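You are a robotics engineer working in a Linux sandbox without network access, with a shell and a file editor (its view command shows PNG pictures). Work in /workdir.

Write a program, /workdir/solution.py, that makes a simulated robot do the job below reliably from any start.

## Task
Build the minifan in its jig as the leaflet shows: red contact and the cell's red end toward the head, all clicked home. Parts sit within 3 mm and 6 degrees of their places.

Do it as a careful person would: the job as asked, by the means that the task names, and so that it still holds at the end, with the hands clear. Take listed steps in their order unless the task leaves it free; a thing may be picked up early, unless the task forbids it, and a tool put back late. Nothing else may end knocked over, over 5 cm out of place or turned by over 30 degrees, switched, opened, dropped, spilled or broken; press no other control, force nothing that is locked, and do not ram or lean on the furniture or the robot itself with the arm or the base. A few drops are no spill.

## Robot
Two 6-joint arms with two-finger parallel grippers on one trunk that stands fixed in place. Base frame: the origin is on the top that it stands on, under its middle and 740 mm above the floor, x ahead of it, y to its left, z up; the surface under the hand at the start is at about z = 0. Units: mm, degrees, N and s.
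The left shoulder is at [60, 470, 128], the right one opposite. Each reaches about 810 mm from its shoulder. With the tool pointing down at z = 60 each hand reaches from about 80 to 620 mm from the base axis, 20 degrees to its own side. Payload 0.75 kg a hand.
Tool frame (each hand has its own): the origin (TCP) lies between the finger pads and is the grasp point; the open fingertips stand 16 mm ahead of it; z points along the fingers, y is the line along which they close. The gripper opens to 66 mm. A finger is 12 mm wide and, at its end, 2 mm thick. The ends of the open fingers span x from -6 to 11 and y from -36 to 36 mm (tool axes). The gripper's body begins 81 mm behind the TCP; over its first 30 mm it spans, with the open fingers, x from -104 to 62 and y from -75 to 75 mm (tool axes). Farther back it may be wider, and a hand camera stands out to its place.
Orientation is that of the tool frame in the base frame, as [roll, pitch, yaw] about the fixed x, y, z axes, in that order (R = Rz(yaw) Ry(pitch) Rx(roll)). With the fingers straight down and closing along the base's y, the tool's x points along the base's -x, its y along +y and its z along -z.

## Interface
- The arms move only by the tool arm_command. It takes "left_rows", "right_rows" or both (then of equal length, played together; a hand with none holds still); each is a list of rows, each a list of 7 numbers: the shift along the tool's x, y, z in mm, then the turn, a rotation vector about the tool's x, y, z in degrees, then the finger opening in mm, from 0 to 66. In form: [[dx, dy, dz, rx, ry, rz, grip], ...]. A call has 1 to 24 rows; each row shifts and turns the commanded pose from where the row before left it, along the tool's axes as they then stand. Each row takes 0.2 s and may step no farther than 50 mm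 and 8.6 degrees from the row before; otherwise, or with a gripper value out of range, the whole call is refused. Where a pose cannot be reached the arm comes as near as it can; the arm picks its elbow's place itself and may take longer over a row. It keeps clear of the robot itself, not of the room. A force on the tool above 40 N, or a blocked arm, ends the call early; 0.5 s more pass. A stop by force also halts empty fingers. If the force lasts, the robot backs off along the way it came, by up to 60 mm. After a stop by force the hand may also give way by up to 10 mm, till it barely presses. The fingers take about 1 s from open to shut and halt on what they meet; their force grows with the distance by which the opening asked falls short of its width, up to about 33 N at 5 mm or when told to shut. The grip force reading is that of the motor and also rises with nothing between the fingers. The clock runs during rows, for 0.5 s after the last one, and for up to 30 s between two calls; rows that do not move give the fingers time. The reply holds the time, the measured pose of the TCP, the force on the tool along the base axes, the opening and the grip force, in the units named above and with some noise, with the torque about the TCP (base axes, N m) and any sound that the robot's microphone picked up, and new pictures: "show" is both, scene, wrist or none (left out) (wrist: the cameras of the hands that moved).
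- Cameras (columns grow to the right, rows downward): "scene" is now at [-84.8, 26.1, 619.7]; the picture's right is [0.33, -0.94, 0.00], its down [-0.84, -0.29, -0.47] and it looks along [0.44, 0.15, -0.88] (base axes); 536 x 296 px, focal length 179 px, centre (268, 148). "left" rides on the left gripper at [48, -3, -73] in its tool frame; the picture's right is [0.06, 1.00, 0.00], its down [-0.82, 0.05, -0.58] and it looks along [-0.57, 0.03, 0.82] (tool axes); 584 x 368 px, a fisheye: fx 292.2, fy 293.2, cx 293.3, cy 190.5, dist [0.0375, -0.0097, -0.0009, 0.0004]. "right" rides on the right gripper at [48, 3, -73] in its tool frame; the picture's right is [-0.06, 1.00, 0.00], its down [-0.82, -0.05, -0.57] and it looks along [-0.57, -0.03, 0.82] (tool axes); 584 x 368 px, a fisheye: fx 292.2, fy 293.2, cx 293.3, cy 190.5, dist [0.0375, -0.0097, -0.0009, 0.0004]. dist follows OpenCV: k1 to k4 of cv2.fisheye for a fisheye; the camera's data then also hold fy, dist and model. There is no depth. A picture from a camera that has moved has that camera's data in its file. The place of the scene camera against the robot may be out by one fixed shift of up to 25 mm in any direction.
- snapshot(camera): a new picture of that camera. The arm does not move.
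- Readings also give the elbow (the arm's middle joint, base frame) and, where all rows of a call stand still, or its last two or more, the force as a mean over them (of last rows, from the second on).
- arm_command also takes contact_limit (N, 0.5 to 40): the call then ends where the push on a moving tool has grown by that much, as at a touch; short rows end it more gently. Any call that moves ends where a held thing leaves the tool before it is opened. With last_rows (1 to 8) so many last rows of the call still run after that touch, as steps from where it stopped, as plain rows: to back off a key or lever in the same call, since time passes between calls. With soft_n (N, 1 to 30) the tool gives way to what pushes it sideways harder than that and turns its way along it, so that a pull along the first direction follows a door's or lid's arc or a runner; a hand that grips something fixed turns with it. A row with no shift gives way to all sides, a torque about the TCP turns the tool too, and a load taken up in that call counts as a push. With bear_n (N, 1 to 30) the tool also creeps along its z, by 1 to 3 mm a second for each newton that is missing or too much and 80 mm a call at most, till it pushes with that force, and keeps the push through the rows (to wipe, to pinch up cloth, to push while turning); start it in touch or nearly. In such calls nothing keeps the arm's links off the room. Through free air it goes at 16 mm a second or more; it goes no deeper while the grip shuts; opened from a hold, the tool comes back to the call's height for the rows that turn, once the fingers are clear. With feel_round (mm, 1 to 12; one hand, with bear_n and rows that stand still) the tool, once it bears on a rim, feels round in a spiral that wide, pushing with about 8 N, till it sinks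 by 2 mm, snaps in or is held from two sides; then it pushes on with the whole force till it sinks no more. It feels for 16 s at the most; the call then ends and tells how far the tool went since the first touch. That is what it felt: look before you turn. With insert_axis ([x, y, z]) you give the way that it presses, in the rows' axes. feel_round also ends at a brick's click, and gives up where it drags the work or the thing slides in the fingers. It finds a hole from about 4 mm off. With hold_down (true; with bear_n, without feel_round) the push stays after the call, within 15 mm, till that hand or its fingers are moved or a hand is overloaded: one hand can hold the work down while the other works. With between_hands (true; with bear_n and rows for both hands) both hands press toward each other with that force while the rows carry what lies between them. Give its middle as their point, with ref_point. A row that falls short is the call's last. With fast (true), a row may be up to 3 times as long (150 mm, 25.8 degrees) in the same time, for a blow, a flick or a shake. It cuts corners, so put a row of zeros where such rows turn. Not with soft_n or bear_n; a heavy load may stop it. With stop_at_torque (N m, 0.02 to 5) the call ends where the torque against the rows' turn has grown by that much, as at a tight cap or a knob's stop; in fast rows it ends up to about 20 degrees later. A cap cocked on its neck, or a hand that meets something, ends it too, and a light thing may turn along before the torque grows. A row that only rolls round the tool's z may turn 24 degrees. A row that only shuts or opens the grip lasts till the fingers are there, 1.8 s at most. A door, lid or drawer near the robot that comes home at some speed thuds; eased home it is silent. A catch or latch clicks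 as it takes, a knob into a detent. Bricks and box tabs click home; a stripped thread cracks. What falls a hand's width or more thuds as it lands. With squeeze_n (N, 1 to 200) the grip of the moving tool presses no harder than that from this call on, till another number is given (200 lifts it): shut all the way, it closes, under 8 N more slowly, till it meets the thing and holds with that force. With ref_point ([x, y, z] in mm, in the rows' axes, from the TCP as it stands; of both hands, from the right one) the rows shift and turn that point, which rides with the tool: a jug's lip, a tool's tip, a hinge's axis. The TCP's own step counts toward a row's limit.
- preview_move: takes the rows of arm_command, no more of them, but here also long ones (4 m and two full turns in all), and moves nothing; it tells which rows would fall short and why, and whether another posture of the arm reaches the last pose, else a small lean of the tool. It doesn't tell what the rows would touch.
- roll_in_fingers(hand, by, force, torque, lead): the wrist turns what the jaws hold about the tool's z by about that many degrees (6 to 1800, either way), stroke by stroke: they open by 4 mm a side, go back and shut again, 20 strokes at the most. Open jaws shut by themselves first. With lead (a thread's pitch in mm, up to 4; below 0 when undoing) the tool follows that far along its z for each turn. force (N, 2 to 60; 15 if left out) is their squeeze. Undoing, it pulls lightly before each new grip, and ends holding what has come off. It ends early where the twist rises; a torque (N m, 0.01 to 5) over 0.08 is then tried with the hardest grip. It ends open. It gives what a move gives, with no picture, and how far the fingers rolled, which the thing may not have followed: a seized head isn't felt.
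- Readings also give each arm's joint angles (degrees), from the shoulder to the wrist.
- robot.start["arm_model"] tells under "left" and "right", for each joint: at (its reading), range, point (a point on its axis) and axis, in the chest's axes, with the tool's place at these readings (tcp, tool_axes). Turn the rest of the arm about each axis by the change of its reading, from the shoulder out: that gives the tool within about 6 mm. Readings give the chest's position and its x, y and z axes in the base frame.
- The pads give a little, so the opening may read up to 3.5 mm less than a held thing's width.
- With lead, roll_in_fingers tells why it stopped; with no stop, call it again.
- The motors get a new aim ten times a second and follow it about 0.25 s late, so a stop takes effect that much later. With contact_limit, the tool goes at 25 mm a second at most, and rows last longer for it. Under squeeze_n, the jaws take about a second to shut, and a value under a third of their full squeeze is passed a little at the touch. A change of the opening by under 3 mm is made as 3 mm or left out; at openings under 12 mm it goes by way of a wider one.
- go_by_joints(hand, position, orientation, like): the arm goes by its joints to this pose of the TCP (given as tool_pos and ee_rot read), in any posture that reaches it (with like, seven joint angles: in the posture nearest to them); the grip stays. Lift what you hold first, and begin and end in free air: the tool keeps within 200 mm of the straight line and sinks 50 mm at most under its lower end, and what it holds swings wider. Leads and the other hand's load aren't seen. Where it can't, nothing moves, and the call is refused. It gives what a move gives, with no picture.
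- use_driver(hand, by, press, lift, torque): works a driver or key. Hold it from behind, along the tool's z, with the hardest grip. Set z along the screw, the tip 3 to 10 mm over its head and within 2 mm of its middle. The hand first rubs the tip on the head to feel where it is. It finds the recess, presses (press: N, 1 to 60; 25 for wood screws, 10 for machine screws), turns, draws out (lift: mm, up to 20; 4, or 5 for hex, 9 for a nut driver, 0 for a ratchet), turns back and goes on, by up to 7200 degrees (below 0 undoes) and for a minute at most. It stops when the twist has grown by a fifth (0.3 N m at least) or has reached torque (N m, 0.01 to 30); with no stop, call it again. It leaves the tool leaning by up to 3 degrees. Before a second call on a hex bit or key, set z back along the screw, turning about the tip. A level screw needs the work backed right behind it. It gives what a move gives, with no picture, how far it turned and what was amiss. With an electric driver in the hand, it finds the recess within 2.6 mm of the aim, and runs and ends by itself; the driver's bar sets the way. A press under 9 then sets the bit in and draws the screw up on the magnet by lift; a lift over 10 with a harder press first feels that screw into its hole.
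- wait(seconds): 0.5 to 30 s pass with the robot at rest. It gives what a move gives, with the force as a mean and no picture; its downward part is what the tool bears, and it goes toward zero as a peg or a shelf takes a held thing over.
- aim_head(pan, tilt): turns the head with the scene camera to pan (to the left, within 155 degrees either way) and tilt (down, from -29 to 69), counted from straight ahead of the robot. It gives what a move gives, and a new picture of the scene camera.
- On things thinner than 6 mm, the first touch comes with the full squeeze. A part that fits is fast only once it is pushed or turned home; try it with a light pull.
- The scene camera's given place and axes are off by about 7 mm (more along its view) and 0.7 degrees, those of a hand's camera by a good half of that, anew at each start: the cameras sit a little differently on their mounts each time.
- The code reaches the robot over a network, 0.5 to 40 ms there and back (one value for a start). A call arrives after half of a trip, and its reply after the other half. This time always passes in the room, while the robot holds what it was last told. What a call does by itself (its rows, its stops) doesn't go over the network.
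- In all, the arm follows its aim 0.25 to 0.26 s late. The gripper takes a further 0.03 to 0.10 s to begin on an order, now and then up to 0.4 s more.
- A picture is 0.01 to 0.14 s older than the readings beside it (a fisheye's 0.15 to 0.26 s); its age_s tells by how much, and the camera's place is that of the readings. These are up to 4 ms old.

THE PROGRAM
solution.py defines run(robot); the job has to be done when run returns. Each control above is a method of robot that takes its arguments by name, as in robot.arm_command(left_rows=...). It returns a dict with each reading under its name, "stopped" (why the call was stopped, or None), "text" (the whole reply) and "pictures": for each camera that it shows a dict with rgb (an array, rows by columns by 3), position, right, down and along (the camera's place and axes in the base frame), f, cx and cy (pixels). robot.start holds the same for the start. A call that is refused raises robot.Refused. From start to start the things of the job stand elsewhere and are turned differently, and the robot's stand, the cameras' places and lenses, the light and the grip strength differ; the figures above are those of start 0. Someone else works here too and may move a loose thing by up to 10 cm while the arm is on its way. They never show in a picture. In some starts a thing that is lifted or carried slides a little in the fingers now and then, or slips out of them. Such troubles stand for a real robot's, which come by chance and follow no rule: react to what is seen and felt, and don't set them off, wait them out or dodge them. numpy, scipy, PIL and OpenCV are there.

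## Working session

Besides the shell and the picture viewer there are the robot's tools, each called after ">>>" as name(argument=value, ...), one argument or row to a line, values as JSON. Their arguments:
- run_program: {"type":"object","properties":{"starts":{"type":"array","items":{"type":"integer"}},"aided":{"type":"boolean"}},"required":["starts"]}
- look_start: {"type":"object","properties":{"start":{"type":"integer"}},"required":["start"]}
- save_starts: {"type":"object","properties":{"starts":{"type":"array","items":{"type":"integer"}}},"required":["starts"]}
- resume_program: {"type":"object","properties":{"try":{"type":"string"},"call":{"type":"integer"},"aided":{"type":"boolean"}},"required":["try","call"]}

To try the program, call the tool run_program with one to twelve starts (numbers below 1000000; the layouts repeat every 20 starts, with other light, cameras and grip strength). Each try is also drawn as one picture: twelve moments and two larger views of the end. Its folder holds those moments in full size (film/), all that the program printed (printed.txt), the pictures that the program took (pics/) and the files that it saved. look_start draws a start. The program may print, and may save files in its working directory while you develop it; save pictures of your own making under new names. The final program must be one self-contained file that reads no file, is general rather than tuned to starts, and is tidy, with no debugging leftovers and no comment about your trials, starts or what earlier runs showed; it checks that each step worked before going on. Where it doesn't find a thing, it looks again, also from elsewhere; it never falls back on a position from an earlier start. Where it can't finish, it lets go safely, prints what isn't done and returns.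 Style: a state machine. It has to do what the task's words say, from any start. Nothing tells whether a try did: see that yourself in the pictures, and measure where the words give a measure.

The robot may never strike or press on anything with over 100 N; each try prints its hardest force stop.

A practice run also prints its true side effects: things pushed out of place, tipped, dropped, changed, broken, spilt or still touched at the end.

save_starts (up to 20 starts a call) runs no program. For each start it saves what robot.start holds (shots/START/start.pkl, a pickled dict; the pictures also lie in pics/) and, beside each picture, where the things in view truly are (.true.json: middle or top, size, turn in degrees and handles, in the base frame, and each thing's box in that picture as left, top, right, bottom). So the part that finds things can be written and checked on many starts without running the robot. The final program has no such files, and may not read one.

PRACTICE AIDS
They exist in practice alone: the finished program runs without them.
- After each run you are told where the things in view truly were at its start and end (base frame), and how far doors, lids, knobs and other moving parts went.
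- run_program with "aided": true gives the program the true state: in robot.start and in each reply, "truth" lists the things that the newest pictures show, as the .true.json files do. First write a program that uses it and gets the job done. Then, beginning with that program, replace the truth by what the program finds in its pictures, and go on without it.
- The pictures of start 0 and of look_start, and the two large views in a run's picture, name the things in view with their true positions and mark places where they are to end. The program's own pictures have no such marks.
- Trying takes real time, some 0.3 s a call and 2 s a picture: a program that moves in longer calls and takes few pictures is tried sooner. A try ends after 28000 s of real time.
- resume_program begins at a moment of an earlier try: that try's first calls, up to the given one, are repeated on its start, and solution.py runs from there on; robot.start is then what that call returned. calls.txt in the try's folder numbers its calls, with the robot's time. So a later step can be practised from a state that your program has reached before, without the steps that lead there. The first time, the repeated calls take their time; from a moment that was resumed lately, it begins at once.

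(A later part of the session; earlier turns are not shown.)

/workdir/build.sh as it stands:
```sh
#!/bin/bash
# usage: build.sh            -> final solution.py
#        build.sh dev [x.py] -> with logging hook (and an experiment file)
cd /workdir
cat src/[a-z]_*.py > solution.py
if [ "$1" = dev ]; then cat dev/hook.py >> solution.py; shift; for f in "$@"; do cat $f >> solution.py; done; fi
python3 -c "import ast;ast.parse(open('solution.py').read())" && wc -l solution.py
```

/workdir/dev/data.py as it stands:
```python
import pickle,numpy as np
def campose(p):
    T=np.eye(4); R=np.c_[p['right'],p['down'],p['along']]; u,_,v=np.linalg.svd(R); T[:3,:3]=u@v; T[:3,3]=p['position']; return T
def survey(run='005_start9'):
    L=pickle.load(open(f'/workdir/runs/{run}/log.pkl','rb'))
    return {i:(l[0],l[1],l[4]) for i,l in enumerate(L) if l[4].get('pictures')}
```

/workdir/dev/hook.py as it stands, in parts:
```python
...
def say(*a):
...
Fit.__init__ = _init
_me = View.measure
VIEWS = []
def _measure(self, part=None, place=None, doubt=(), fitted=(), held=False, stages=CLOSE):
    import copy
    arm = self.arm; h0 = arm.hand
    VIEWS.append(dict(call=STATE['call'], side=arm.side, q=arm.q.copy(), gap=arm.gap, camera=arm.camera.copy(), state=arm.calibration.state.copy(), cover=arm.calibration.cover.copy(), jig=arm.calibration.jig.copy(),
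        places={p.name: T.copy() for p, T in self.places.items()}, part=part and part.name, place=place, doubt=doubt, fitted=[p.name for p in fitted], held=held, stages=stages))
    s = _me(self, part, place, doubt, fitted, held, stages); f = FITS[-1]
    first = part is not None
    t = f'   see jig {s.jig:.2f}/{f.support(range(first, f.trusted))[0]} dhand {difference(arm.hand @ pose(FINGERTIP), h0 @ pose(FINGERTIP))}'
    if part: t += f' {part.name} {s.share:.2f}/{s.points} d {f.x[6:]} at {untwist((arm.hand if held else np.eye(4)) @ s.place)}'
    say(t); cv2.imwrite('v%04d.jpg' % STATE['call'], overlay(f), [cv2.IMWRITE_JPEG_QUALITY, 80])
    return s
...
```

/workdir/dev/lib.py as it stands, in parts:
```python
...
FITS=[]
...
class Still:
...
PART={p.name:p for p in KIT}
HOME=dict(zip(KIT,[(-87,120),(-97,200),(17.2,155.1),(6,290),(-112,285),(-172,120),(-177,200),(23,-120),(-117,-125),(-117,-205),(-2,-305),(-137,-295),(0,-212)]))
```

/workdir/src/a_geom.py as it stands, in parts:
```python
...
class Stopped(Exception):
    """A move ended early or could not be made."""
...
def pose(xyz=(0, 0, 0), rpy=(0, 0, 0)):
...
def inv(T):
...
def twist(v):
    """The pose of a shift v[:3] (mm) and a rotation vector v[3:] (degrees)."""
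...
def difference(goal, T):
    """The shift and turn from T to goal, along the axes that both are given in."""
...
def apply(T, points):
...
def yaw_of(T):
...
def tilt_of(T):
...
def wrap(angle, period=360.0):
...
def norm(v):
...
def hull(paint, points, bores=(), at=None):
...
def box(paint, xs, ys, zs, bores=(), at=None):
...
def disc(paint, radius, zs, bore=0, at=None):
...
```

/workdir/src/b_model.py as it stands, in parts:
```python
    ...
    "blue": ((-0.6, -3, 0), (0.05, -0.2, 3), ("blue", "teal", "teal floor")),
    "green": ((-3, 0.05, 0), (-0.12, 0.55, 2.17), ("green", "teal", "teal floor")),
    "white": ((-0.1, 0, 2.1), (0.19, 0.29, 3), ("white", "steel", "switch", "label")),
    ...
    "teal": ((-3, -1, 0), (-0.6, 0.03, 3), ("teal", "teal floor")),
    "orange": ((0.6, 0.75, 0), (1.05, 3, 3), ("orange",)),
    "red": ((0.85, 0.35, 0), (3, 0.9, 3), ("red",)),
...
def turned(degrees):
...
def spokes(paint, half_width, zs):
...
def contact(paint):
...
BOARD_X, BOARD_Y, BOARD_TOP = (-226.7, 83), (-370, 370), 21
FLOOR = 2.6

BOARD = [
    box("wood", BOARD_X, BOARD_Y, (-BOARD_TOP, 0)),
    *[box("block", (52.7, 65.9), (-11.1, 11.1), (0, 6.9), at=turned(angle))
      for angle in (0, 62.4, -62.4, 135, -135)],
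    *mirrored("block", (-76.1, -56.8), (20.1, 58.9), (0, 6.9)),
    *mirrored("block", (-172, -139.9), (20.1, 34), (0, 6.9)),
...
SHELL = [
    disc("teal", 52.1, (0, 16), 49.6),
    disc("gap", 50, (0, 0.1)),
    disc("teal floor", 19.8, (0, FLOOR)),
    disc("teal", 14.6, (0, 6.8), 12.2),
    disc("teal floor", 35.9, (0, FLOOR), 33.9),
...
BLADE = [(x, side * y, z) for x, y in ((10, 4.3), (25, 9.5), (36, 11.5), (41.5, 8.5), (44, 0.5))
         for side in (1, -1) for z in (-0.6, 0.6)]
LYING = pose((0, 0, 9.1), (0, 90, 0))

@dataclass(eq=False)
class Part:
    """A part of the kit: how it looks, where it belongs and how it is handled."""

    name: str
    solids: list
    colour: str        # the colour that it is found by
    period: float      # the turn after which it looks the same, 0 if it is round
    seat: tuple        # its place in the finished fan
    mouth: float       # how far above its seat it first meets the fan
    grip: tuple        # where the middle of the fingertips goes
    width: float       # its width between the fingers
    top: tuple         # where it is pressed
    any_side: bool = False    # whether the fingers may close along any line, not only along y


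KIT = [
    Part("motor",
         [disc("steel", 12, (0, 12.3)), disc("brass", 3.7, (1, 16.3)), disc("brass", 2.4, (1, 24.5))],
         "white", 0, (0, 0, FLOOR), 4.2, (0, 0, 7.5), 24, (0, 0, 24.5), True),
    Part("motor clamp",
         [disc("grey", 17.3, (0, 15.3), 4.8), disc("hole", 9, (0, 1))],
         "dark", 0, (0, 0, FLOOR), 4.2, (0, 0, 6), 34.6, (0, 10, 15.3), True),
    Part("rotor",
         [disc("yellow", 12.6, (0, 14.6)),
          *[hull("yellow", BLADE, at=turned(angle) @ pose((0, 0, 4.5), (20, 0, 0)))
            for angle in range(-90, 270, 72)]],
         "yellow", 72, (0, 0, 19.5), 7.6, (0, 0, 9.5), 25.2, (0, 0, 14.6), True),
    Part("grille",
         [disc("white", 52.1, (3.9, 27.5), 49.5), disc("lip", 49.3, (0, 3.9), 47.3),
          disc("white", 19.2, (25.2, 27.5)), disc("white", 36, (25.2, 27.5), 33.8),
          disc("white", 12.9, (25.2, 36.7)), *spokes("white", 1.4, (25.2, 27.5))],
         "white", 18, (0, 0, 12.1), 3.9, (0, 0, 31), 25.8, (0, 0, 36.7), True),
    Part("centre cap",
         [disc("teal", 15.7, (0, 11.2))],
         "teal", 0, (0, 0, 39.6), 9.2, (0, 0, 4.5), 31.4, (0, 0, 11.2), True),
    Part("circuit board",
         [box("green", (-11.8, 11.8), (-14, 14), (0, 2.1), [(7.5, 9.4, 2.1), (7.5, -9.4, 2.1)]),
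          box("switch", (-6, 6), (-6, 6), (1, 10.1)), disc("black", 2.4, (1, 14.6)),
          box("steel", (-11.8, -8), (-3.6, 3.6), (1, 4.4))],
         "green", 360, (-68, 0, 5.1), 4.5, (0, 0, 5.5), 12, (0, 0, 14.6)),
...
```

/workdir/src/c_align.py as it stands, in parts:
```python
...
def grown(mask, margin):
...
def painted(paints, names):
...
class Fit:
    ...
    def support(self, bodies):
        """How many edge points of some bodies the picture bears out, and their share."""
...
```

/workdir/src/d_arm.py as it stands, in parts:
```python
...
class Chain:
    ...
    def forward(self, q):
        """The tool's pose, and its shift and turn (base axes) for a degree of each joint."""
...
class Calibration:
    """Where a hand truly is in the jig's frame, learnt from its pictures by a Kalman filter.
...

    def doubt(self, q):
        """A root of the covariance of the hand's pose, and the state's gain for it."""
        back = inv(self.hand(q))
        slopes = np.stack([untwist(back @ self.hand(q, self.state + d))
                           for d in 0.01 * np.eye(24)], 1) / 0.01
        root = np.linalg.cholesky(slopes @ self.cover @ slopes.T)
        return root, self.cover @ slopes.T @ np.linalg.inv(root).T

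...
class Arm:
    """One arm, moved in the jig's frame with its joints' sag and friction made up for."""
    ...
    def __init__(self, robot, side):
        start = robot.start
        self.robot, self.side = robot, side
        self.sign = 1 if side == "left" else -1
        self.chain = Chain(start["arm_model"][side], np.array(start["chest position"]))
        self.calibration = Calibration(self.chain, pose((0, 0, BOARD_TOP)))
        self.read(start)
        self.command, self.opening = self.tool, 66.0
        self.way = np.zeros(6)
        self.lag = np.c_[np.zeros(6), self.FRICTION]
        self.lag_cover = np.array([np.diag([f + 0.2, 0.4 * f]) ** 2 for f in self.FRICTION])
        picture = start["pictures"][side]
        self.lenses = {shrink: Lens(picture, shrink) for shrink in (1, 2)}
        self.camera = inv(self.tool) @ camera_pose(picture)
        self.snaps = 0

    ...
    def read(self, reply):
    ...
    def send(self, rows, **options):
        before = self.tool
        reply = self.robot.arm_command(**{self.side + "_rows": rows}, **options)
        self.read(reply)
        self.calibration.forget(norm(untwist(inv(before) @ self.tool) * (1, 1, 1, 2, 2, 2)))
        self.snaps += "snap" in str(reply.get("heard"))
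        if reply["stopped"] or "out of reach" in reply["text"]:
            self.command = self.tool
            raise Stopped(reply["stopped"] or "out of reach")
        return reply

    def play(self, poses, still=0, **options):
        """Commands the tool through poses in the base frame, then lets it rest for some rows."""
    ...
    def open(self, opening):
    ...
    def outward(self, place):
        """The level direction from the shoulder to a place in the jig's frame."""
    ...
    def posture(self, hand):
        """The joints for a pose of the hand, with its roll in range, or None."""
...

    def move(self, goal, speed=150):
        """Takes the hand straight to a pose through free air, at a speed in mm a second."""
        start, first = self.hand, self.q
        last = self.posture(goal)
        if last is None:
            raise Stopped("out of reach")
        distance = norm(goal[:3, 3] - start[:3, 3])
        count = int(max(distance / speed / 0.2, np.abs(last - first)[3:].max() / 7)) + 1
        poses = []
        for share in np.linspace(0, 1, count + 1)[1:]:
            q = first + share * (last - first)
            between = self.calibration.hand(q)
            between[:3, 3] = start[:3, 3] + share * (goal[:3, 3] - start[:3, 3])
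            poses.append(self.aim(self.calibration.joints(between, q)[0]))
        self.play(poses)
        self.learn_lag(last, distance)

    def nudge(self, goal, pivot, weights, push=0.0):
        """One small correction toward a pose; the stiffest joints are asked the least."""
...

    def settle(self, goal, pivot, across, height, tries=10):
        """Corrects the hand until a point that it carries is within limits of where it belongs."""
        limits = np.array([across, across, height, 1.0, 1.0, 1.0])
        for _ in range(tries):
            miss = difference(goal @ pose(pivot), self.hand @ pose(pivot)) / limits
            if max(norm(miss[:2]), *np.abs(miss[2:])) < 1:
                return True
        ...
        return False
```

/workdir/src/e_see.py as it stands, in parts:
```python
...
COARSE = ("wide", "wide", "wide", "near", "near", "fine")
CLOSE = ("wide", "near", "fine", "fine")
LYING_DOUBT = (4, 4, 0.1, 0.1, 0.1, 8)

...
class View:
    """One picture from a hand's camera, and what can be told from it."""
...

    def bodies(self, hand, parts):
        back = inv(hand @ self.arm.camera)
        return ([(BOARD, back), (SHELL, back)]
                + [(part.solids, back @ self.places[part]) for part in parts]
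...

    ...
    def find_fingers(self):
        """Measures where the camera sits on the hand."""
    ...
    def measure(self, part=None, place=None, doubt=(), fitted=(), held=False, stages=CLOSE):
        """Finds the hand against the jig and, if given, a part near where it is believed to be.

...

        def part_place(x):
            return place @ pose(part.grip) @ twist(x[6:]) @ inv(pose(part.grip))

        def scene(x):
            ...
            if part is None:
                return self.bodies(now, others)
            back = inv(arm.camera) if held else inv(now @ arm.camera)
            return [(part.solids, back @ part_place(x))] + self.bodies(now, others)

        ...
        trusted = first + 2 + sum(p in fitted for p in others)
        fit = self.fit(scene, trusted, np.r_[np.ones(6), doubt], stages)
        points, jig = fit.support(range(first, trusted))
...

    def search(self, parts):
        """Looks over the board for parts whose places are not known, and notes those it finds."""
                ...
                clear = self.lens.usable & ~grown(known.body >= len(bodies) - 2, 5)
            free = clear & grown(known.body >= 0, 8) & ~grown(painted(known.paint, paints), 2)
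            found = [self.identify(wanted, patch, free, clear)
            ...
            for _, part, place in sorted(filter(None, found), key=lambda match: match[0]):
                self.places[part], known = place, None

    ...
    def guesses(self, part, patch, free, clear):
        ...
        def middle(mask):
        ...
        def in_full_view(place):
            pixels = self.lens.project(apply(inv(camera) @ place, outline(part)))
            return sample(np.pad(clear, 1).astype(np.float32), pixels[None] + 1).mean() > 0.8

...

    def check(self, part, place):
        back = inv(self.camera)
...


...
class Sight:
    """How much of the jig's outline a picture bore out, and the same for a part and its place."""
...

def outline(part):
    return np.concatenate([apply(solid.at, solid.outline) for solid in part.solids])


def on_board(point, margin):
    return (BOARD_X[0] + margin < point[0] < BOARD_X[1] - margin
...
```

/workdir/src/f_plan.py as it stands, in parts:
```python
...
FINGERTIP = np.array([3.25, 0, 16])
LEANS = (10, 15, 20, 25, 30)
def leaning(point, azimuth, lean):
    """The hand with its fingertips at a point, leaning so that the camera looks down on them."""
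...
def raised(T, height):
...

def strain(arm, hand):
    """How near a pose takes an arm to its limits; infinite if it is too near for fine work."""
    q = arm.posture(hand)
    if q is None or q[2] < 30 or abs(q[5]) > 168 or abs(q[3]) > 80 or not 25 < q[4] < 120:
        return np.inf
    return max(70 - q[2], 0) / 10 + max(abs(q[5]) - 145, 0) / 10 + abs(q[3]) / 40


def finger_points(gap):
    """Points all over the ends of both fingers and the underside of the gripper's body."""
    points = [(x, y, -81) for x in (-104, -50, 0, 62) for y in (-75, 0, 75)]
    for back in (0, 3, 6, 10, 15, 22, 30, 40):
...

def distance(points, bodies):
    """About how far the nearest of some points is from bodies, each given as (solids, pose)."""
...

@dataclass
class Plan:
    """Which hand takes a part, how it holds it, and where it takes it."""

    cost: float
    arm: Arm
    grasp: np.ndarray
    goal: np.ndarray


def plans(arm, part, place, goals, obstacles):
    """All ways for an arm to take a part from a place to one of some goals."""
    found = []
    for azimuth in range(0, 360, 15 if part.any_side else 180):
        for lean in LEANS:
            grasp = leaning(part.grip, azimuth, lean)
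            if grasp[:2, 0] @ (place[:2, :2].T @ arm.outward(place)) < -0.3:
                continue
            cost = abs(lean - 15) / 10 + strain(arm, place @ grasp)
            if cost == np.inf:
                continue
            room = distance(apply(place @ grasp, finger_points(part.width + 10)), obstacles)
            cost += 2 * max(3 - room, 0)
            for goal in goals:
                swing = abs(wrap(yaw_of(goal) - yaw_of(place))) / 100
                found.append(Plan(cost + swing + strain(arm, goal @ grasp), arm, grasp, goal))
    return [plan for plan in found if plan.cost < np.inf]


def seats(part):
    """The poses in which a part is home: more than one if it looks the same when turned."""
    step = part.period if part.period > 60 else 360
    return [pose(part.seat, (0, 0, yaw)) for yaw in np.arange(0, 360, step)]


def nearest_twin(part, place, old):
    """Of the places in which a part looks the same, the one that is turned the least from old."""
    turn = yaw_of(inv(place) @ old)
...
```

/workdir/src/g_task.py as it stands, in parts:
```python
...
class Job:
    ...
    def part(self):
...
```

View /workdir/pics/a.png

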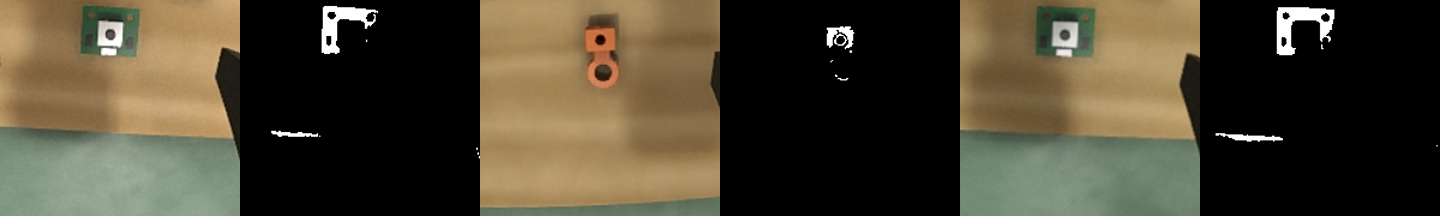

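```bash
cd /workdir && cat > dev/ed.py <<'E'
def sub(f,a,b):
    f='/workdir/'+f; s=open(f).read(); assert s.count(a)==1,(f,a,s.count(a)); open(f,'w').write(s.replace(a,b))
def cut(f,a,b,new):
    f='/workdir/'+f; s=open(f).read(); i=s.index(a); j=s.index(b,i) if b else len(s); open(f,'w').write(s[:i]+new+s[j:])
E
cd dev && python3 - <<'E'
from ed import *
sub('src/b_model.py','"green": ((-3, 0.05, 0), (-0.12, 0.55, 2.17), ("green", "teal", "teal floor")),','"green": ((-3, 0.05, 0), (-0.08, 0.55, 3), ("green", "teal", "teal floor", "table")),')
sub('src/b_model.py','"orange": ((0.6, 0.75, 0), (1.05, 3, 3), ("orange",)),','"orange": ((0.58, 0.55, 0), (1.05, 3, 3), ("orange", "block", "red")),')
cut('src/b_model.py','@dataclass(eq=False)',None,'''@dataclass(eq=False)
class Part:
    """A part of the kit: how it looks, where it belongs and how it is handled."""

    name: str
    solids: list
    colour: str               # the colour that it is found by
    period: float             # the turn after which it looks the same, 0 if it is round
    seat: tuple               # its place in the finished fan
    mouth: float              # how far above its seat it first meets the fan
    grip: tuple               # where the middle of the fingertips goes
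    width: float              # its width between the fingers
    clicks: bool = False      # whether it latches, or just sits in its place
    any_side: bool = False    # whether the fingers may close along any line, not only along y

    @property
    def outline(self):
        return np.concatenate([apply(solid.at, solid.outline) for solid in self.solids])


KIT = [
    Part("motor",
         [disc("steel", 12, (0, 12.3)), disc("brass", 3.7, (1, 16.3)), disc("brass", 2.4, (1, 24.5))],
         "white", 0, (0, 0, FLOOR), 4.2, (0, 0, 7.5), 24, any_side=True),
    Part("motor clamp",
         [disc("grey", 17.3, (0, 15.3), 4.8), disc("hole", 9, (0, 1))],
         "dark", 0, (0, 0, 2.3), 9, (0, 0, 6), 34.6, clicks=True, any_side=True),
    Part("rotor",
         [disc("yellow", 12.6, (0, 14.6)),
          *[hull("yellow", BLADE, at=turned(angle) @ pose((0, 0, 4.5), (20, 0, 0)))
            for angle in range(-90, 270, 72)]],
         "yellow", 72, (0, 0, 19.8), 7.3, (0, 0, 9.5), 25.2, clicks=True, any_side=True),
    Part("grille",
         [disc("white", 52.1, (3.9, 27.5), 49.5), disc("lip", 49.3, (0, 3.9), 47.3),
          disc("white", 19.2, (25.2, 27.5)), disc("white", 36, (25.2, 27.5), 33.8),
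          disc("white", 12.9, (25.2, 36.7)), *spokes("white", 1.4, (25.2, 27.5))],
         "white", 18, (0, 0, 10.3), 5.7, (0, 0, 31), 25.8, clicks=True, any_side=True),
    Part("centre cap",
         [disc("teal", 15.7, (0, 11.2))],
         "teal", 0, (0, 0, 38.4), 8.6, (0, 0, 4.5), 31.4, clicks=True, any_side=True),
    Part("circuit board",
         [box("green", (-11.8, 11.8), (-14, 14), (0, 2.1), [(7.5, 9.4, 2.1), (7.5, -9.4, 2.1)]),
          box("switch", (-6, 6), (-6, 6), (1, 10.1)), disc("black", 2.4, (1, 14.6)),
          box("steel", (-11.8, -8), (-3.6, 3.6), (1, 4.4))],
         "green", 360, (-68, 0, 5.3), 4.5, (0, 0, 5.5), 12),
    Part("button",
         [disc("orange", 6.5, (0, 11.5))],
         "orange", 0, (-68, 0, 15.5), 4.4, (0, 0, 5), 13, clicks=True, any_side=True),
    Part("switch cover",
         [box("white", (-15.2, 15.2), (-20, 20), (4.3, 19.9)), disc("hole", 7.1, (5, 20)),
          box("lip", (-13.2, 13.2), (-17.7, 17.7), (0, 5))],
         "white", 180, (-68, 0, 4.5), 6, (0, 0, 10), 40, clicks=True),
    Part("red contact", contact("red"), "red", 180, (-89.7, 0, FLOOR), 6.8, (0, 0, 11), 25.6),
    Part("black contact", contact("black"), "dark", 180, (-159.45, 0, FLOOR), 6.8, (0, 0, 11), 25.6),
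    Part("cell",
         [disc("blue", 9.1, (-32.4, 21.3), at=LYING), disc("red", 9.1, (21.3, 32.4), at=LYING),
          disc("tin", 7, (-32.5, 0), at=LYING)],
         "blue", 360, (-124.55, 0, FLOOR), 16.9, (0, 0, 8.5), 18.2),
    Part("strap eye",
         [box("orange", (4.6, 15.4), (-7.1, 7.1), (0, 13.1), [(10, 0, 2.2)]),
          disc("orange", 8.2, (1.1, 6.7), 4.1, at=pose((-7.5, 0, 0))),
          box("orange", (-1.5, 5.6), (-4.2, 4.2), (1.1, 6.7))],
         "orange", 360, (-179.7, 0, FLOOR), 9.2, (10, 0, 9.5), 14.2),
    Part("battery lid",
         [box("white", (-47.1, 47.1), (-20, 20), (4.4, 20.1)),
          box("lip", (-45.1, 45.1), (-17.7, 17.7), (0, 5))],
         "white", 180, (-130.5, 0, 4.4), 16.3, (0, 0, 10), 40, clicks=True),
]
''')
cut('src/e_see.py','def outline(part):','def on_board','')
sub('src/e_see.py','outline(part)','part.outline')
sub('src/e_see.py','LYING_DOUBT = (4, 4, 0.1, 0.1, 0.1, 8)','''FINE = ("fine", "fine")
LYING_DOUBT = (4, 4, 0.1, 0.1, 0.1, 8)
SHELL_PLAY = (0.5, 0.5, 0.25)''')
sub('src/e_see.py','''    def bodies(self, hand, parts):
        back = inv(hand @ self.arm.camera)
        return ([(BOARD, back), (SHELL, back)]''','''    def bodies(self, hand, parts, play=(0, 0, 0)):
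        back = inv(hand @ self.arm.camera)
        return ([(BOARD, back @ pose((*play[:2], 0), (0, 0, play[2]))), (SHELL, back)]''')
sub('src/e_see.py','twist(x[6:]) @ inv','twist(x[9:]) @ inv')
sub('src/e_see.py','''                return self.bodies(now, others)
''','''                return self.bodies(now, others, x[6:9])
''')
sub('src/e_see.py','''part_place(x))] + self.bodies(now, others)''','''part_place(x))] + self.bodies(now, others, x[6:9])''')
sub('src/e_see.py','np.r_[np.ones(6), doubt]','np.r_[np.ones(6), SHELL_PLAY, doubt]')
sub('src/e_see.py','''            free = clear & grown(known.body >= 0, 8) & ~grown(painted(known.paint, paints), 2)''','''            free = clear & grown(known.body >= 0, 8) & ~grown(painted(known.paint, paints), 2)''')
sub('dev/hook.py','f.x[6:]','f.x[9:]')
cut('src/f_plan.py','def strain(','def finger_points','''def strain(arm, hand):
    """How near its limits an arm comes at a pose and above it; infinite if too near."""
    low, high = arm.posture(hand), arm.posture(raised(hand, 50))
    if low is None or high is None or high[2] < 20:
        return np.inf
    if abs(low[5]) > 165 or abs(low[3]) > 80 or not 25 < low[4] < 120:
        return np.inf
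    return (max(70 - low[2], 0) / 15) ** 2 + max(abs(low[5]) - 145, 0) / 10 + abs(low[3]) / 40


''')
cut('src/f_plan.py','@dataclass\nclass Plan','def seats','''@dataclass
class Plan:
    """Which hand takes a part, how it holds it, and where it takes it."""

    cost: float
    arm: Arm
    grasp: np.ndarray
    goal: np.ndarray


def grasps(arm, part, place, obstacles):
    """The cost of each grasp, by azimuth and lean, in which an arm can hold a part at a place."""
    near = [(solids, T) for solids, T in obstacles if norm(T[:2, 3] - place[:2, 3]) < 260
            or not T[:2, 3].any()]
    costs = {}
    for azimuth in range(0, 360, 15 if part.any_side else 180):
        for lean in LEANS:
            hand = place @ leaning(part.grip, azimuth, lean)
            if hand[:2, 0] @ arm.outward(place) > -0.3 and (cost := strain(arm, hand)) < np.inf:
                room = distance(apply(hand, finger_points(part.width + 10)), near)
                costs[azimuth, lean] = cost + abs(lean - 15) / 20 + 2 * max(2 - room, 0)
    return costs


def best_plan(arms, part, place, goals, obstacles):
    """The easiest way to take a part from a place to one of some goals, or None."""
    plans = []
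    for arm in arms:
        taking = grasps(arm, part, place, obstacles)
        for goal in goals if taking else ():
            swing = abs(wrap(yaw_of(goal) - yaw_of(place))) / 100
            plans += [Plan(taking[key] + cost + swing, arm, leaning(part.grip, *key), goal)
                      for key, cost in grasps(arm, part, goal, obstacles).items() if key in taking]
    return min(plans, key=lambda plan: plan.cost, default=None)


''')
E
cat > t9.py <<'E'
from lib import *
st=pickle.load(open('../shots/0/start.pkl','rb'))
arms=[Arm(Still(st),s) for s in ('left','right')]
for Y in (75,25):
    for a in arms: a.calibration=Calibration(a.chain,pose((447,Y,21)))
    for k,p in enumerate(KIT):
        t=time.time(); place=pose((*HOME[p],0))
        ob=[(BOARD[1:],np.eye(4)),(SHELL,np.eye(4))]+[(o.solids,pose((*HOME[o],0)) if j>k else pose(o.seat)) for j,o in enumerate(KIT) if o is not p]
        out=f'{Y} {p.name:14s}'
        for a in arms:
            b=best_plan([a],p,place,seats(p),ob)
            if b:
                room=distance(apply(b.goal@b.grasp,finger_points(p.width+10)),ob)
                out+=f' {a.side} c={b.cost:.1f} room={room:.1f} az={np.degrees(np.arctan2(b.grasp[1,0],b.grasp[0,0])):.0f} lean={180-tilt_of(b.grasp):.0f} yaw={yaw_of(b.goal):.0f} {a.posture(place@b.grasp).round(0)} {a.posture(b.goal@b.grasp).round(0)}'
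        print(out,'%.1f'%(time.time()-t))
E
export OMP_NUM_THREADS=1 OPENBLAS_NUM_THREADS=1; python3 t9.py
```

```text
75 motor          left c=0.5 room=3.0 az=-15 lean=15 yaw=0 [  47.   10.  116.  -12.   42. -140.] [  49.   35.   75.  -10.   58. -142.] 1.7
75 motor clamp    left c=0.7 room=4.5 az=-75 lean=15 yaw=0 [ 27.   3. 126.  17.  42. 120.] [ 42.  35.  75.  10.  58. 143.] 1.9
75 rotor          left c=0.6 room=10.5 az=-75 lean=15 yaw=0 [ 25.  22.  97.  15.  52. 122.] [ 42.  34.  73.   9.  61. 144.] 3.0
75 grille         left c=0.7 room=5.9 az=-75 lean=15 yaw=0 [  7.  12. 108.  17.  55. 103.] [ 42.  33.  72.   9.  62. 144.] 1.7
75 centre cap     left c=0.6 room=3.9 az=-0 lean=15 yaw=0 [  27.   -8.  140.  -12.   35. -144.] [  50.   35.   68.  -12.   68. -126.] 1.7
75 circuit board  left c=0.8 room=2.4 az=-0 lean=15 yaw=0 [  60.    4.  124.  -19.   45. -107.] [  57.   29.   85.  -15.   59. -117.] 0.2
75 button         left c=0.7 room=3.9 az=-15 lean=15 yaw=0 [  50.   -9.  141.  -14.   37. -135.] [  55.   26.   87.  -12.   55. -134.] 1.7
75 switch cover   right c=7.8 room=4.9 az=0 lean=30 yaw=0 [  55.   40.   70.  -30.   55. -111.] [  69.   57.   37.  -29.   76. -106.] 0.2
75 red contact    left c=2.7 room=2.0 az=0 lean=20 yaw=0 [  70.   47.   54.  -20.   73. -106.] [  61.   26.   91.  -21.   55. -108.] right c=7.0 room=1.7 az=0 lean=30 yaw=0 [ 69.  27.  93. -35.  54. -91.] [  71.   54.   43.  -29.   75. -103.] 0.2
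75 black contact  right c=3.8 room=2.5 az=0 lean=20 yaw=0 [  60.   16.  107.  -23.   49. -105.] [  75.   50.   48.  -20.   78. -102.] 0.1
75 cell           right c=5.5 room=1.8 az=0 lean=20 yaw=0 [  38.   16.  108.  -19.   41. -130.] [  71.   54.   41.  -19.   79. -106.] 0.1
75 strap eye      right c=4.5 room=1.5 az=0 lean=20 yaw=0 [  54.    4.  126.  -25.   41. -109.] [  76.   49.   49.  -20.   77. -101.] 0.2
75 battery lid    right c=4.8 room=4.9 az=0 lean=25 yaw=0 [  49.   25.   94.  -26.   46. -116.] [  73.   51.   46.  -25.   76. -102.] 0.2
25 motor          left c=1.1 room=3.0 az=-15 lean=15 yaw=0 [  52.   16.  107.  -13.   46. -135.] [  52.   43.   59.  -10.   65. -139.] right c=7.2 room=2.9 az=75 lean=30 yaw=0 [ 62.  54.  43.   8.  53. 164.] [ 47.  42.  67.  19.  46. 142.] 2.3
25 motor clamp    left c=1.0 room=4.5 az=-15 lean=15 yaw=0 [  45.    6.  122.  -12.   39. -142.] [  52.   43.   60.  -10.   65. -139.] 1.7
25 rotor          left c=1.4 room=10.1 az=-75 lean=20 yaw=0 [ 29.  24.  94.  19.  48. 123.] [ 45.  38.  67.  12.  58. 146.] 3.5
25 grille         left c=1.5 room=5.8 az=-75 lean=20 yaw=0 [ 12.  13. 108.  23.  52. 104.] [ 45.  37.  65.  11.  60. 146.] 1.9
25 centre cap     left c=1.7 room=3.5 az=-75 lean=20 yaw=0 [ 19.  -2. 135.  27.  39. 104.] [ 45.  37.  65.  11.  60. 146.] 1.7
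25 circuit board  left c=0.8 room=2.4 az=-0 lean=15 yaw=0 [  64.   11.  115.  -18.   49. -104.] [  60.   37.   70.  -14.   65. -115.] 0.2
25 button         left c=0.7 room=3.9 az=-15 lean=15 yaw=0 [  56.   -2.  133.  -16.   39. -127.] [  59.   34.   74.  -12.   61. -132.] 1.6
25 switch cover   right c=2.4 room=4.9 az=-0 lean=15 yaw=0 [  47.   37.   71.  -12.   62. -128.] [  62.   48.   50.  -14.   75. -115.] 0.1
25 red contact    right c=1.9 room=1.9 az=-0 lean=15 yaw=0 [  60.   21.   98.  -16.   54. -111.] [  64.   45.   56.  -14.   73. -112.] 0.1
25 black contact  right c=0.8 room=2.9 az=-0 lean=15 yaw=0 [  54.   11.  115.  -17.   47. -116.] [  71.   39.   67.  -15.   70. -104.] 0.1
25 cell           right c=1.3 room=1.8 az=-0 lean=15 yaw=0 [  30.   14.  110.  -11.   43. -143.] [  68.   42.   62.  -15.   71. -108.] 0.1
25 strap eye      right c=1.5 room=1.8 az=0 lean=10 yaw=0 [  42.    0.  128.  -10.   45. -131.] [  70.   39.   66.  -10.   72. -107.] 0.1
25 battery lid    right c=0.9 room=4.9 az=-0 lean=15 yaw=0 [  41.   23.   96.  -13.   51. -132.] [  68.   41.   63.  -15.   71. -108.] 0.2
```

```bash
cd /workdir && wc -l src/*.py && cat src/f_plan.py && sed -n 1,40p src/g_task.py
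```

```text
  214 src/a_geom.py
  196 src/b_model.py
  151 src/c_align.py
  222 src/d_arm.py
  194 src/e_see.py
   98 src/f_plan.py
  201 src/g_task.py
 1276 total


# ---------------------------------------------------------------- choosing grasps

FINGERTIP = np.array([3.25, 0, 16])
LEANS = (10, 15, 20, 25, 30)


def leaning(point, azimuth, lean):
    """The hand with its fingertips at a point, leaning so that the camera looks down on them."""
    return pose(point, (180, -lean, azimuth)) @ pose(-FINGERTIP)


def raised(T, height):
    return pose((0, 0, height)) @ T


def strain(arm, hand):
    """How near its limits an arm comes at a pose and above it; infinite if too near."""
    low, high = arm.posture(hand), arm.posture(raised(hand, 50))
    if low is None or high is None or high[2] < 20:
        return np.inf
    if abs(low[5]) > 165 or abs(low[3]) > 80 or not 25 < low[4] < 120:
        return np.inf
    return (max(70 - low[2], 0) / 15) ** 2 + max(abs(low[5]) - 145, 0) / 10 + abs(low[3]) / 40


def finger_points(gap):
    """Points all over the ends of both fingers and the underside of the gripper's body."""
    points = [(x, y, -81) for x in (-104, -50, 0, 62) for y in (-75, 0, 75)]
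    for back in (0, 3, 6, 10, 15, 22, 30, 40):
        for x in np.linspace(-1.5 - 0.39 * back, 8 + 0.2 * back, 3):
            for y in (gap / 2, gap / 2 + 2 + 0.41 * back):
                points += [(x, y, 16 - back), (x, -y, 16 - back)]
    return np.array(points)


def distance(points, bodies):
    """About how far the nearest of some points is from bodies, each given as (solids, pose)."""
    least = np.inf
    for solids, T in bodies:
        for solid in solids:
            local = apply(inv(T @ solid.at), points)
            gaps = (local @ solid.normals.T - solid.offsets).max(1)
            if solid.radius:
                gaps = np.maximum(gaps, np.hypot(local[:, 0], local[:, 1]) - solid.radius)
            for x, y, radius in solid.bores:
                gaps = np.maximum(gaps, radius - np.hypot(local[:, 0] - x, local[:, 1] - y))
            least = min(least, gaps.min())
    return least


@dataclass
class Plan:
    """Which hand takes a part, how it holds it, and where it takes it."""

    cost: float
    arm: Arm
    grasp: np.ndarray
    goal: np.ndarray


def grasps(arm, part, place, obstacles):
    """The cost of each grasp, by azimuth and lean, in which an arm can hold a part at a place."""
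    near = [(solids, T) for solids, T in obstacles if norm(T[:2, 3] - place[:2, 3]) < 260
            or not T[:2, 3].any()]
    costs = {}
    for azimuth in range(0, 360, 15 if part.any_side else 180):
        for lean in LEANS:
            hand = place @ leaning(part.grip, azimuth, lean)
            if hand[:2, 0] @ arm.outward(place) > -0.3 and (cost := strain(arm, hand)) < np.inf:
                room = distance(apply(hand, finger_points(part.width + 10)), near)
                costs[azimuth, lean] = cost + abs(lean - 15) / 20 + 2 * max(2 - room, 0)
    return costs


def best_plan(arms, part, place, goals, obstacles):
    """The easiest way to take a part from a place to one of some goals, or None."""
    plans = []
    for arm in arms:
        taking = grasps(arm, part, place, obstacles)
        for goal in goals if taking else ():
            swing = abs(wrap(yaw_of(goal) - yaw_of(place))) / 100
            plans += [Plan(taking[key] + cost + swing, arm, leaning(part.grip, *key), goal)
                      for key, cost in grasps(arm, part, goal, obstacles).items() if key in taking]
    return min(plans, key=lambda plan: plan.cost, default=None)


def seats(part):
    """The poses in which a part is home: more than one if it looks the same when turned."""
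    step = part.period if part.period > 60 else 360
    return [pose(part.seat, (0, 0, yaw)) for yaw in np.arange(0, 360, step)]


def nearest_twin(part, place, old):
    """Of the places in which a part looks the same, the one that is turned the least from old."""
    turn = yaw_of(inv(place) @ old)
    return place @ turned(turn - wrap(turn, part.period) if part.period else turn)


# ---------------------------------------------------------------- the job

CARRY_HEIGHT = 62           # above the tallest thing on the board
HELD_DOUBT = (1.5, 0.5, 1.5, 0.5, 2, 0.7)
PARKED = np.array([25.0, -25, 105, 0, 100, 25])
FIRST_LOOKOUTS = [(290, 130), (290, 280), (380, 130), (200, 130), (380, 300), (290, 0)]
LOOKOUTS = [(-160, 200), (-60, 200), (-160, 60), (-60, 320), (-200, 320), (-60, 60)]


class Job:
    """The state machine: each state does one step, checks it, and returns the next state."""

    def __init__(self, robot):
        self.arms = [Arm(robot, side) for side in ("left", "right")]
        self.todo = list(KIT)
        self.places = {}
        self.arm = self.plan = self.held = None
        self.setbacks = 0

    @property
    def part(self):
        return self.todo[0]

    def run(self):
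        state = self.find_jig
        while state:
            try:
                state = state()
            except Stopped as reason:
                state = self.set_back(reason)

    # ---- helpers

    def view(self):
        return View(self.arm, self.places)

    def take_turn(self, arm):
        if self.arm not in (None, arm):
```

```bash
cd /workdir && cat > src/g_task.py <<'E'


# ---------------------------------------------------------------- the job

CARRY_HEIGHT = 60           # clear of the tallest thing on the board
SUNK = 2.5                  # a part this near its seat is past the rim
PATIENCE = 8                # setbacks that one part may cause
HELD_DOUBT = (0.4, 0.3, 0.2, 0.3, 0.3, 0.5)
SLID_DOUBT = (3, 0.5, 3, 0.5, 6, 1)
SEATED_DOUBT = (1, 1, 1.5, 2, 2, 2)
PARKED = np.array([25.0, -25, 105, 0, 100, 25])
FIRST_LOOKOUTS = [(290, 130), (290, 280), (380, 130), (200, 130), (380, 300), (290, 0)]
LOOKOUTS = [(-130, 200), (-50, 200), (-160, 60), (-50, 320), (-200, 320), (-50, 60), (-230, 170)]


class Job:
    """The state machine: each state does one step, checks it, and returns the next state."""

    def __init__(self, robot):
        self.arms = [Arm(robot, side) for side in ("left", "right")]
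        self.todo = list(KIT)
        self.places = {}        # where the parts lie or sit, in the jig's frame
        self.held = None        # the pose of the current part in the hand
        self.arm = self.plan = None
        self.setbacks = 0

    def run(self):
        state = self.find_jig
        while state:
            try:
                state = state()
            except Stopped as reason:
                state = self.set_back(reason)

    # ---- what is known

    @property
    def part(self):
        return self.todo[0]

    @property
    def fitted(self):
        return [part for part in KIT if part not in self.todo]

    @property
    def height(self):
        """How far the held part is above its goal."""
        return (self.arm.hand @ self.held)[2, 3] - self.plan.goal[2, 3]

    def holding(self):
        return self.arm.opening == 0 and abs(self.arm.gap + 1 - self.part.width) < 3.5

    def obstacles(self):
        parts = [(part.solids, place) for part, place in self.places.items() if part is not self.part]
        return [(BOARD[1:], np.eye(4)), (SHELL, np.eye(4))] + parts

    def lose_track(self, reason):
        """Something has moved, so the places of all loose parts are in doubt."""
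        for part in self.todo:
            self.places.pop(part, None)
        raise Stopped(reason)

    # ---- common moves

    def view(self):
        return View(self.arm, self.places)

    def take_turn(self, arm):
        if self.arm not in (None, arm):
            self.park()
        self.arm = arm

    def park(self):
        self.travel(self.arm.calibration.hand(PARKED))

    def travel(self, goal):
        """Takes the hand up, across and down to a pose, clear of all that is on the board."""
        arm, last = self.arm, self.arm.hand
        least = CARRY_HEIGHT + (0 if self.held is None else self.part.grip[2])
        above = [arm.in_reach(raised(hand, max(least - apply(hand, FINGERTIP)[2], 0)))
                 for hand in (last, goal)]
        for stop in above + [goal]:
            if norm(difference(stop, last)) > 2:
                arm.move(stop)
            last = stop

    def over_goal(self, height):
        return raised(self.plan.goal @ inv(self.held), height)

    def bear(self, depth, push):
        """Lets the held part sink by up to some depth, pushing with a force if it cannot."""
        limits = np.array([0.4, 0.4, 1, 1, 1, 1])
        self.arm.nudge(self.over_goal(self.height - depth), self.held[:3, 3], 3 / limits, push)

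    def look_at_held(self):
        """Measures the part in the hand; it counts as having slid only if that fits clearly better."""
        if not self.holding():
            raise Stopped(f"the {self.part.name} has left the hand")
        view = self.view()
        sight = view.measure(self.part, self.held, HELD_DOUBT, self.fitted, held=True)
        slid = view.check(self.part, self.arm.hand @ self.held, SLID_DOUBT, CLOSE, self.held)
        if slid.share > max(sight.share + 0.12, 0.6):
            sight.place = inv(self.arm.hand) @ slid.place
        self.held = nearest_twin(self.part, sight.place, self.held)

    # ---- states

    def find_jig(self):
        for self.arm in self.arms:
            self.park()
        for arm in reversed(self.arms):
            self.take_turn(arm)
            for x, y in FIRST_LOOKOUTS:
                self.travel(inv(arm.calibration.jig) @ pose((x, y * arm.sign, 230), (180, 0, 180)))
                view = self.view()
                if view.find_fingers() and view.find_jig():
                    break
            else:
                print("The jig is not to be seen.")
                return self.give_up
        return self.find_part

    def find_part(self):
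        arms = sorted(self.arms, key=lambda arm: arm is not self.arm)
        for lookouts in (LOOKOUTS[:2], LOOKOUTS[2:]):
            for arm in arms:
                for x, y in lookouts:
                    if self.part in self.places:
                        return self.choose_grasp
                    self.take_turn(arm)
                    self.travel(arm.in_reach(pose((x, y * arm.sign, 190), (180, 0, 180))))
                    view = self.view()
                    view.measure(fitted=self.fitted, stages=COARSE)
                    view.search([part for part in self.todo if part not in self.places])
        if self.part in self.places:
            return self.choose_grasp
        print(f"The {self.part.name} is not to be seen.")
        return self.give_up

    def choose_grasp(self):
        self.plan = plan_move(self.arms, self.part, self.places[self.part], self.obstacles())
        if self.plan is None:
            print(f"The {self.part.name} is out of reach.")
            return self.give_up
        self.take_turn(self.plan.arm)
        return self.approach

    def approach(self):
        part, place = self.part, self.places[self.part]
        self.arm.opening = 66.0
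        self.travel(self.arm.in_reach(raised(place @ self.plan.grasp, 65)))
        if not self.view().recognise(part, self.todo, self.fitted):
            self.lose_track(f"the {part.name} is not where it was")
        self.places[part] = nearest_twin(part, self.places[part], place)
        shift = difference(self.places[part], place)
        return self.pick if norm(shift[:2]) < 15 and abs(shift[5]) < 15 else self.choose_grasp

    def pick(self):
        part, arm, grasp = self.part, self.arm, self.plan.grasp
        arm.opening = part.width + 14.0
        for height in (part.outline[:, 2].max() - part.grip[2] + 8, 1.5):
            goal = raised(self.places[part] @ grasp, height)
            arm.move(goal, 50)
            arm.settle(goal, FINGERTIP, 2, 3, 3)
            sight = self.view().measure(part, self.places[part], LYING_DOUBT, self.fitted)
            if sight.share < 0.45:
                self.lose_track(f"the {part.name} is not between the fingers")
            self.places[part] = nearest_twin(part, sight.place, self.places[part])
        arm.settle(self.places[part] @ grasp, FINGERTIP, 0.8, 0.8)
        arm.open(0)
        if not self.holding():
            self.lose_track(f"the fingers missed the {part.name}")
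        self.held = centred(part, inv(arm.hand) @ self.places.pop(part))
        arm.move(raised(arm.hand, 12), 30)
        return self.carry

    def carry(self):
        self.travel(self.over_goal(self.plan.mouth + 14))
        return self.align

    def align(self):
        for height, across in ((6, 1.0), (2.5, 0.5)):
            self.look_at_held()
            self.arm.settle(self.over_goal(self.plan.mouth + height), self.held[:3, 3], across, 1.5)
        return self.lower

    def lower(self):
        self.arm.snapped, push = False, 0
        while self.height > SUNK:
            before = self.height
            self.bear(min(3, before - 1), push)
            push = push + 2 if before - self.height < 0.4 else max(push - 2, 0)
            if push > 8:
                raise Stopped(f"the {self.part.name} does not go in")
        return self.press

    def press(self):
        clicks = self.part.clicks and self.plan.final
        for push in range(3, 37, 3) if clicks else (2, 4, 6):
            if not self.arm.snapped:
                self.bear(0.5, push)
        self.arm.ease()
        if clicks and not self.arm.snapped:
            raise Stopped(f"the {self.part.name} does not click")
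        return self.release

    def release(self):
        arm = self.arm
        arm.open(self.part.width + 9)
        self.held, self.places[self.part] = None, self.plan.goal
        arm.calibration.loosen()
        arm.move(raised(arm.hand, 22), 50)
        return self.verify

    def verify(self):
        part, goal = self.part, self.plan.goal
        sight = self.view().measure(part, goal, SEATED_DOUBT, self.fitted)
        if not self.plan.final:
            return self.choose_grasp
        miss = difference(nearest_twin(part, sight.place, goal), goal)
        if not part.clicks and (sight.share < 0.3 or norm(miss[:3]) > 3):
            self.lose_track(f"the {part.name} is not in its place")
        self.todo.pop(0)
        self.setbacks = 0
        return self.find_part if self.todo else self.finish

    def set_back(self, reason):
        print(f"Setback: {reason}.")
        self.setbacks += 1
        return self.recover if self.setbacks <= PATIENCE else self.give_up

    def recover(self):
        arm = self.arm
        if self.held is not None and self.holding():
            arm.move(raised(arm.hand, max(self.plan.mouth + 8 - self.height, 3)), 30)
            return self.carry
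        self.held = None
        arm.open(min(max(arm.gap + 9, 20), 66))
        return self.find_part

    def give_up(self):
        print("Not fitted: " + ", ".join(part.name for part in self.todo) + ".")
        return None

    def finish(self):
        self.park()
        print("The minifan is built.")
        return None


def run(robot):
    Job(robot).run()
E
cd dev && python3 - <<'E'
from ed import *
sub('src/d_arm.py','''self.snaps += "snap" in str(reply.get("heard"))''','''self.snapped |= "snap" in str(reply.get("heard"))''')
sub('src/d_arm.py','self.snaps = 0','self.snapped = False')
sub('src/d_arm.py','''    def doubt(self, q):''','''    def loosen(self):
        """Allows for the shell having shifted in the jig under a push."""
        self.cover[[0, 1, 5], [0, 1, 5]] += np.square(SHELL_PLAY)

    def doubt(self, q):''')
sub('src/e_see.py','\nSHELL_PLAY = (0.5, 0.5, 0.25)','')
sub('src/b_model.py','FLOOR = 2.6\n','FLOOR = 2.6\nSHELL_PLAY = (0.5, 0.5, 0.25)     # how far the shell can shift and turn in the jig\n')
sub('src/d_arm.py','''    def move(self, goal, speed=150):''','''    def in_reach(self, hand):
        """A pose, drawn toward the shoulder if the arm would be stretched out there."""
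        for _ in range(30):
            q = self.posture(hand)
            if q is not None and q[2] > 25:
                break
            hand = pose((*(-5 * self.outward(hand)), 0)) @ hand
        return hand

    def move(self, goal, speed=150):''')
sub('src/d_arm.py','''    def settle(self, goal''','''    def ease(self):
        """Stops pushing, without moving."""
        self.play([self.chain.forward(self.q + self.lag[:, 0])[0]])

    def settle(self, goal''')
cut('src/e_see.py','    def check(self, part, place):','@dataclass\nclass Sight','''    def check(self, part, place, doubt=LYING_DOUBT, stages=("near",) + FINE, axes=np.eye(4)):
        """Fits one part alone; its doubt is counted along axes that the part has a pose in."""
        back, pivot = inv(self.camera), pose(part.grip)
        pivot[:3, :3] = axes[:3, :3].T
        rest = self.bodies(self.arm.hand, [other for other in self.places if other is not part])

        def moved(x):
            return place @ pivot @ twist(x) @ inv(pivot)

        fit = self.fit(lambda x: [(part.solids, back @ moved(x))] + rest, 1, doubt, stages)
        return Sight(1.0, moved(fit.x), *fit.support(0))

    def recognise(self, part, loose, fitted):
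        """Checks from close by that a part, not one like it, lies about where it was seen."""
        sight = self.measure(part, self.places[part], LYING_DOUBT, fitted, stages=COARSE)
        alike = [other for other in loose if other.colour == part.colour]
        earlier = {other: self.places.pop(other) for other in alike if other in self.places}
        self.search(alike)
        taken = any(norm(self.places[other][:2, 3] - sight.place[:2, 3]) < 15
                    for other in alike if other in self.places)
        if part not in self.places and (taken or sight.share < 0.6):
            return False
        earlier[part] = sight.place
        for other, place in earlier.items():
            self.places.setdefault(other, place)
        if part.period == 360:
            ways = [self.check(part, self.places[part] @ turned(yaw)) for yaw in (0, 180)]
            self.places[part] = max(ways, key=lambda way: way.points * way.share).place
        return True


''')
sub('src/e_see.py','self.places[part], known = place, None','self.places[part], known = nearest_twin(part, place, np.eye(4)), None')
sub('src/f_plan.py','''    goal: np.ndarray

''','''    goal: np.ndarray
    mouth: float = 0.0      # how far above the goal the part may first meet something
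    final: bool = False     # whether the goal is the part's seat

''')
sub('src/f_plan.py','''def seats(part):''','''def free_spots(part, yaws, obstacles):
    """Places on the board beside the fan where a part can be put down, the nearest first."""
    spots = [pose((x, y, 0), (0, 0, yaw)) for y in (70, -70, 110, -110, 160, -160, 220, -220)
             for x in range(-185, 40, 45) for yaw in yaws]
    return [spot for spot in spots if distance(apply(spot, part.outline), obstacles) > 14
            and all(on_board(point, 3) for point in apply(spot, part.outline))]


def plan_move(arms, part, place, obstacles):
    """The plan that takes a part to its seat or, if that is awkward, to a better place first."""
    plan = best_plan(arms, part, place, seats(part), obstacles)
    if plan is not None:
        plan.mouth, plan.final = part.mouth, True
        if plan.cost < AWKWARD:
            return plan
    least = np.inf if plan is None else plan.cost - 2
    for spot in free_spots(part, {0, round(yaw_of(place) / 60) * 30}, obstacles)[:16]:
        first = best_plan(arms, part, place, [spot], obstacles)
        second = first and best_plan(arms, part, spot, seats(part), obstacles)
        if second and second.cost < AWKWARD and first.cost + second.cost < least:
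            plan, least = first, first.cost + second.cost
    return plan


def centred(part, held):
    """A part's pose in the hand once the fingers have drawn it into their middle."""
    if not part.any_side:
        turn = Rotation.align_vectors([(0, np.sign(held[1, 1]), 0)], [held[:3, 1]])[0]
        pivot = pose(apply(held, part.grip))
        held = pivot @ twist(np.r_[0, 0, 0, turn.as_rotvec(degrees=True)]) @ inv(pivot) @ held
    return pose((0, -apply(held, part.grip)[1], 0)) @ held


def seats(part):''')
sub('src/f_plan.py','LEANS = (10, 15, 20, 25, 30)','LEANS = (10, 15, 20, 25, 30)\nAWKWARD = 6.5')
sub('dev/hook.py',"""    say(t); cv2""","""    if part: t += truth(part)
    say(t); cv2""")
sub('dev/hook.py',"""_me = View.measure""","""TRUE = {'motor': 'small motor', 'rotor': 'fan rotor', 'grille': 'fan grille', 'centre cap': 'grille centre cap', 'button': 'push button', 'red contact': 'red contact plate', 'black contact': 'black contact plate', 'cell': 'battery cell'}
def truth(part):
    T = {t['name']: t for t in STATE['truth'] or []}; t = T.get(TRUE.get(part.name, part.name)); b = T.get('minifan jig board')
    if b: STATE['Y'] = b['centre'][1]
    if not t or 'Y' not in STATE: return ''
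    return ' TRUE %s z%d yaw%d tilt%d' % ((np.array(t['centre'][:2]) - (447, STATE['Y'])).astype(int), t['foot_top_z'][0] - 21, t['yaw'] + 90, t['tilt'])
_ck = View.check
def _check(self, part, place, doubt=LYING_DOUBT, *a, **k):
    s = _ck(self, part, place, doubt, *a, **k)
    if doubt is SLID_DOUBT: say('      slid? %.2f/%d' % (s.share, s.points), FITS[-1].x)
    return s
View.check = _check
_be = Job.bear
def _bear(self, depth, push):
    _be(self, depth, push); say('      bear %.1f %d' % (depth, push), 'off', difference(self.arm.hand @ self.held, self.plan.goal), 'F', self.arm.force)
Job.bear = _bear
_me = View.measure""")
E
cat > exp2.py <<'E'
def press(self):
    clicks = self.part.clicks and self.plan.final
    for push in range(3, 37, 3) if clicks else range(3, 25 if self.plan.final else 7, 3):
        if not self.arm.snapped:
            self.bear(0.5, push)
    self.arm.ease()
    if clicks and not self.arm.snapped:
        raise Stopped(f"the {self.part.name} does not click")
    return self.release
Job.press = press
E
cd .. && ./build.sh dev dev/exp2.py && cd dev && export OMP_NUM_THREADS=1 OPENBLAS_NUM_THREADS=1 && python3 - <<'E'
from lib import *
st=pickle.load(open('../shots/0/start.pkl','rb'))
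arms=[Arm(Still(st),s) for s in ('left','right')]
for a in arms: a.calibration=Calibration(a.chain,pose((447,75,21)))
p=PART['switch cover']; k=KIT.index(p)
ob=[(BOARD[1:],np.eye(4)),(SHELL,np.eye(4))]+[(o.solids,pose((*HOME[o],0)) if j>k else pose(o.seat)) for j,o in enumerate(KIT) if o is not p]
t=time.time(); b=plan_move(arms,p,pose((*HOME[p],0)),ob); print(b.cost,b.arm.side,b.goal,b.final,time.time()-t)
b=plan_move(arms,p,b.goal,ob); print(b.cost,b.arm.side,b.goal,b.final)
print(centred(p,inv(b.grasp)@pose((1,1,0),(0,0,2))),inv(b.grasp))
E
```

```text
1502 solution.py
1.686978819579234 right [[   1.    0.    0. -140.]
 [   0.    1.    0.  -70.]
 [   0.    0.    1.    0.]
 [   0.    0.    0.    1.]] False 4.805278062820435
0.7502726495423452 left [[  1.    0.    0.  -68. ]
 [  0.    1.    0.    0. ]
 [  0.    0.    1.    4.5]
 [  0.    0.    0.    1. ]] True
[[ 0.97  0.    0.26  1.63]
 [ 0.   -1.   -0.    0.  ]
 [ 0.26  0.   -0.97 25.92]
 [ 0.    0.    0.    1.  ]] [[ 0.97 -0.    0.26  0.66]
 [-0.   -1.    0.   -0.  ]
 [ 0.26 -0.   -0.97 25.66]
 [ 0.    0.    0.    1.  ]]
```

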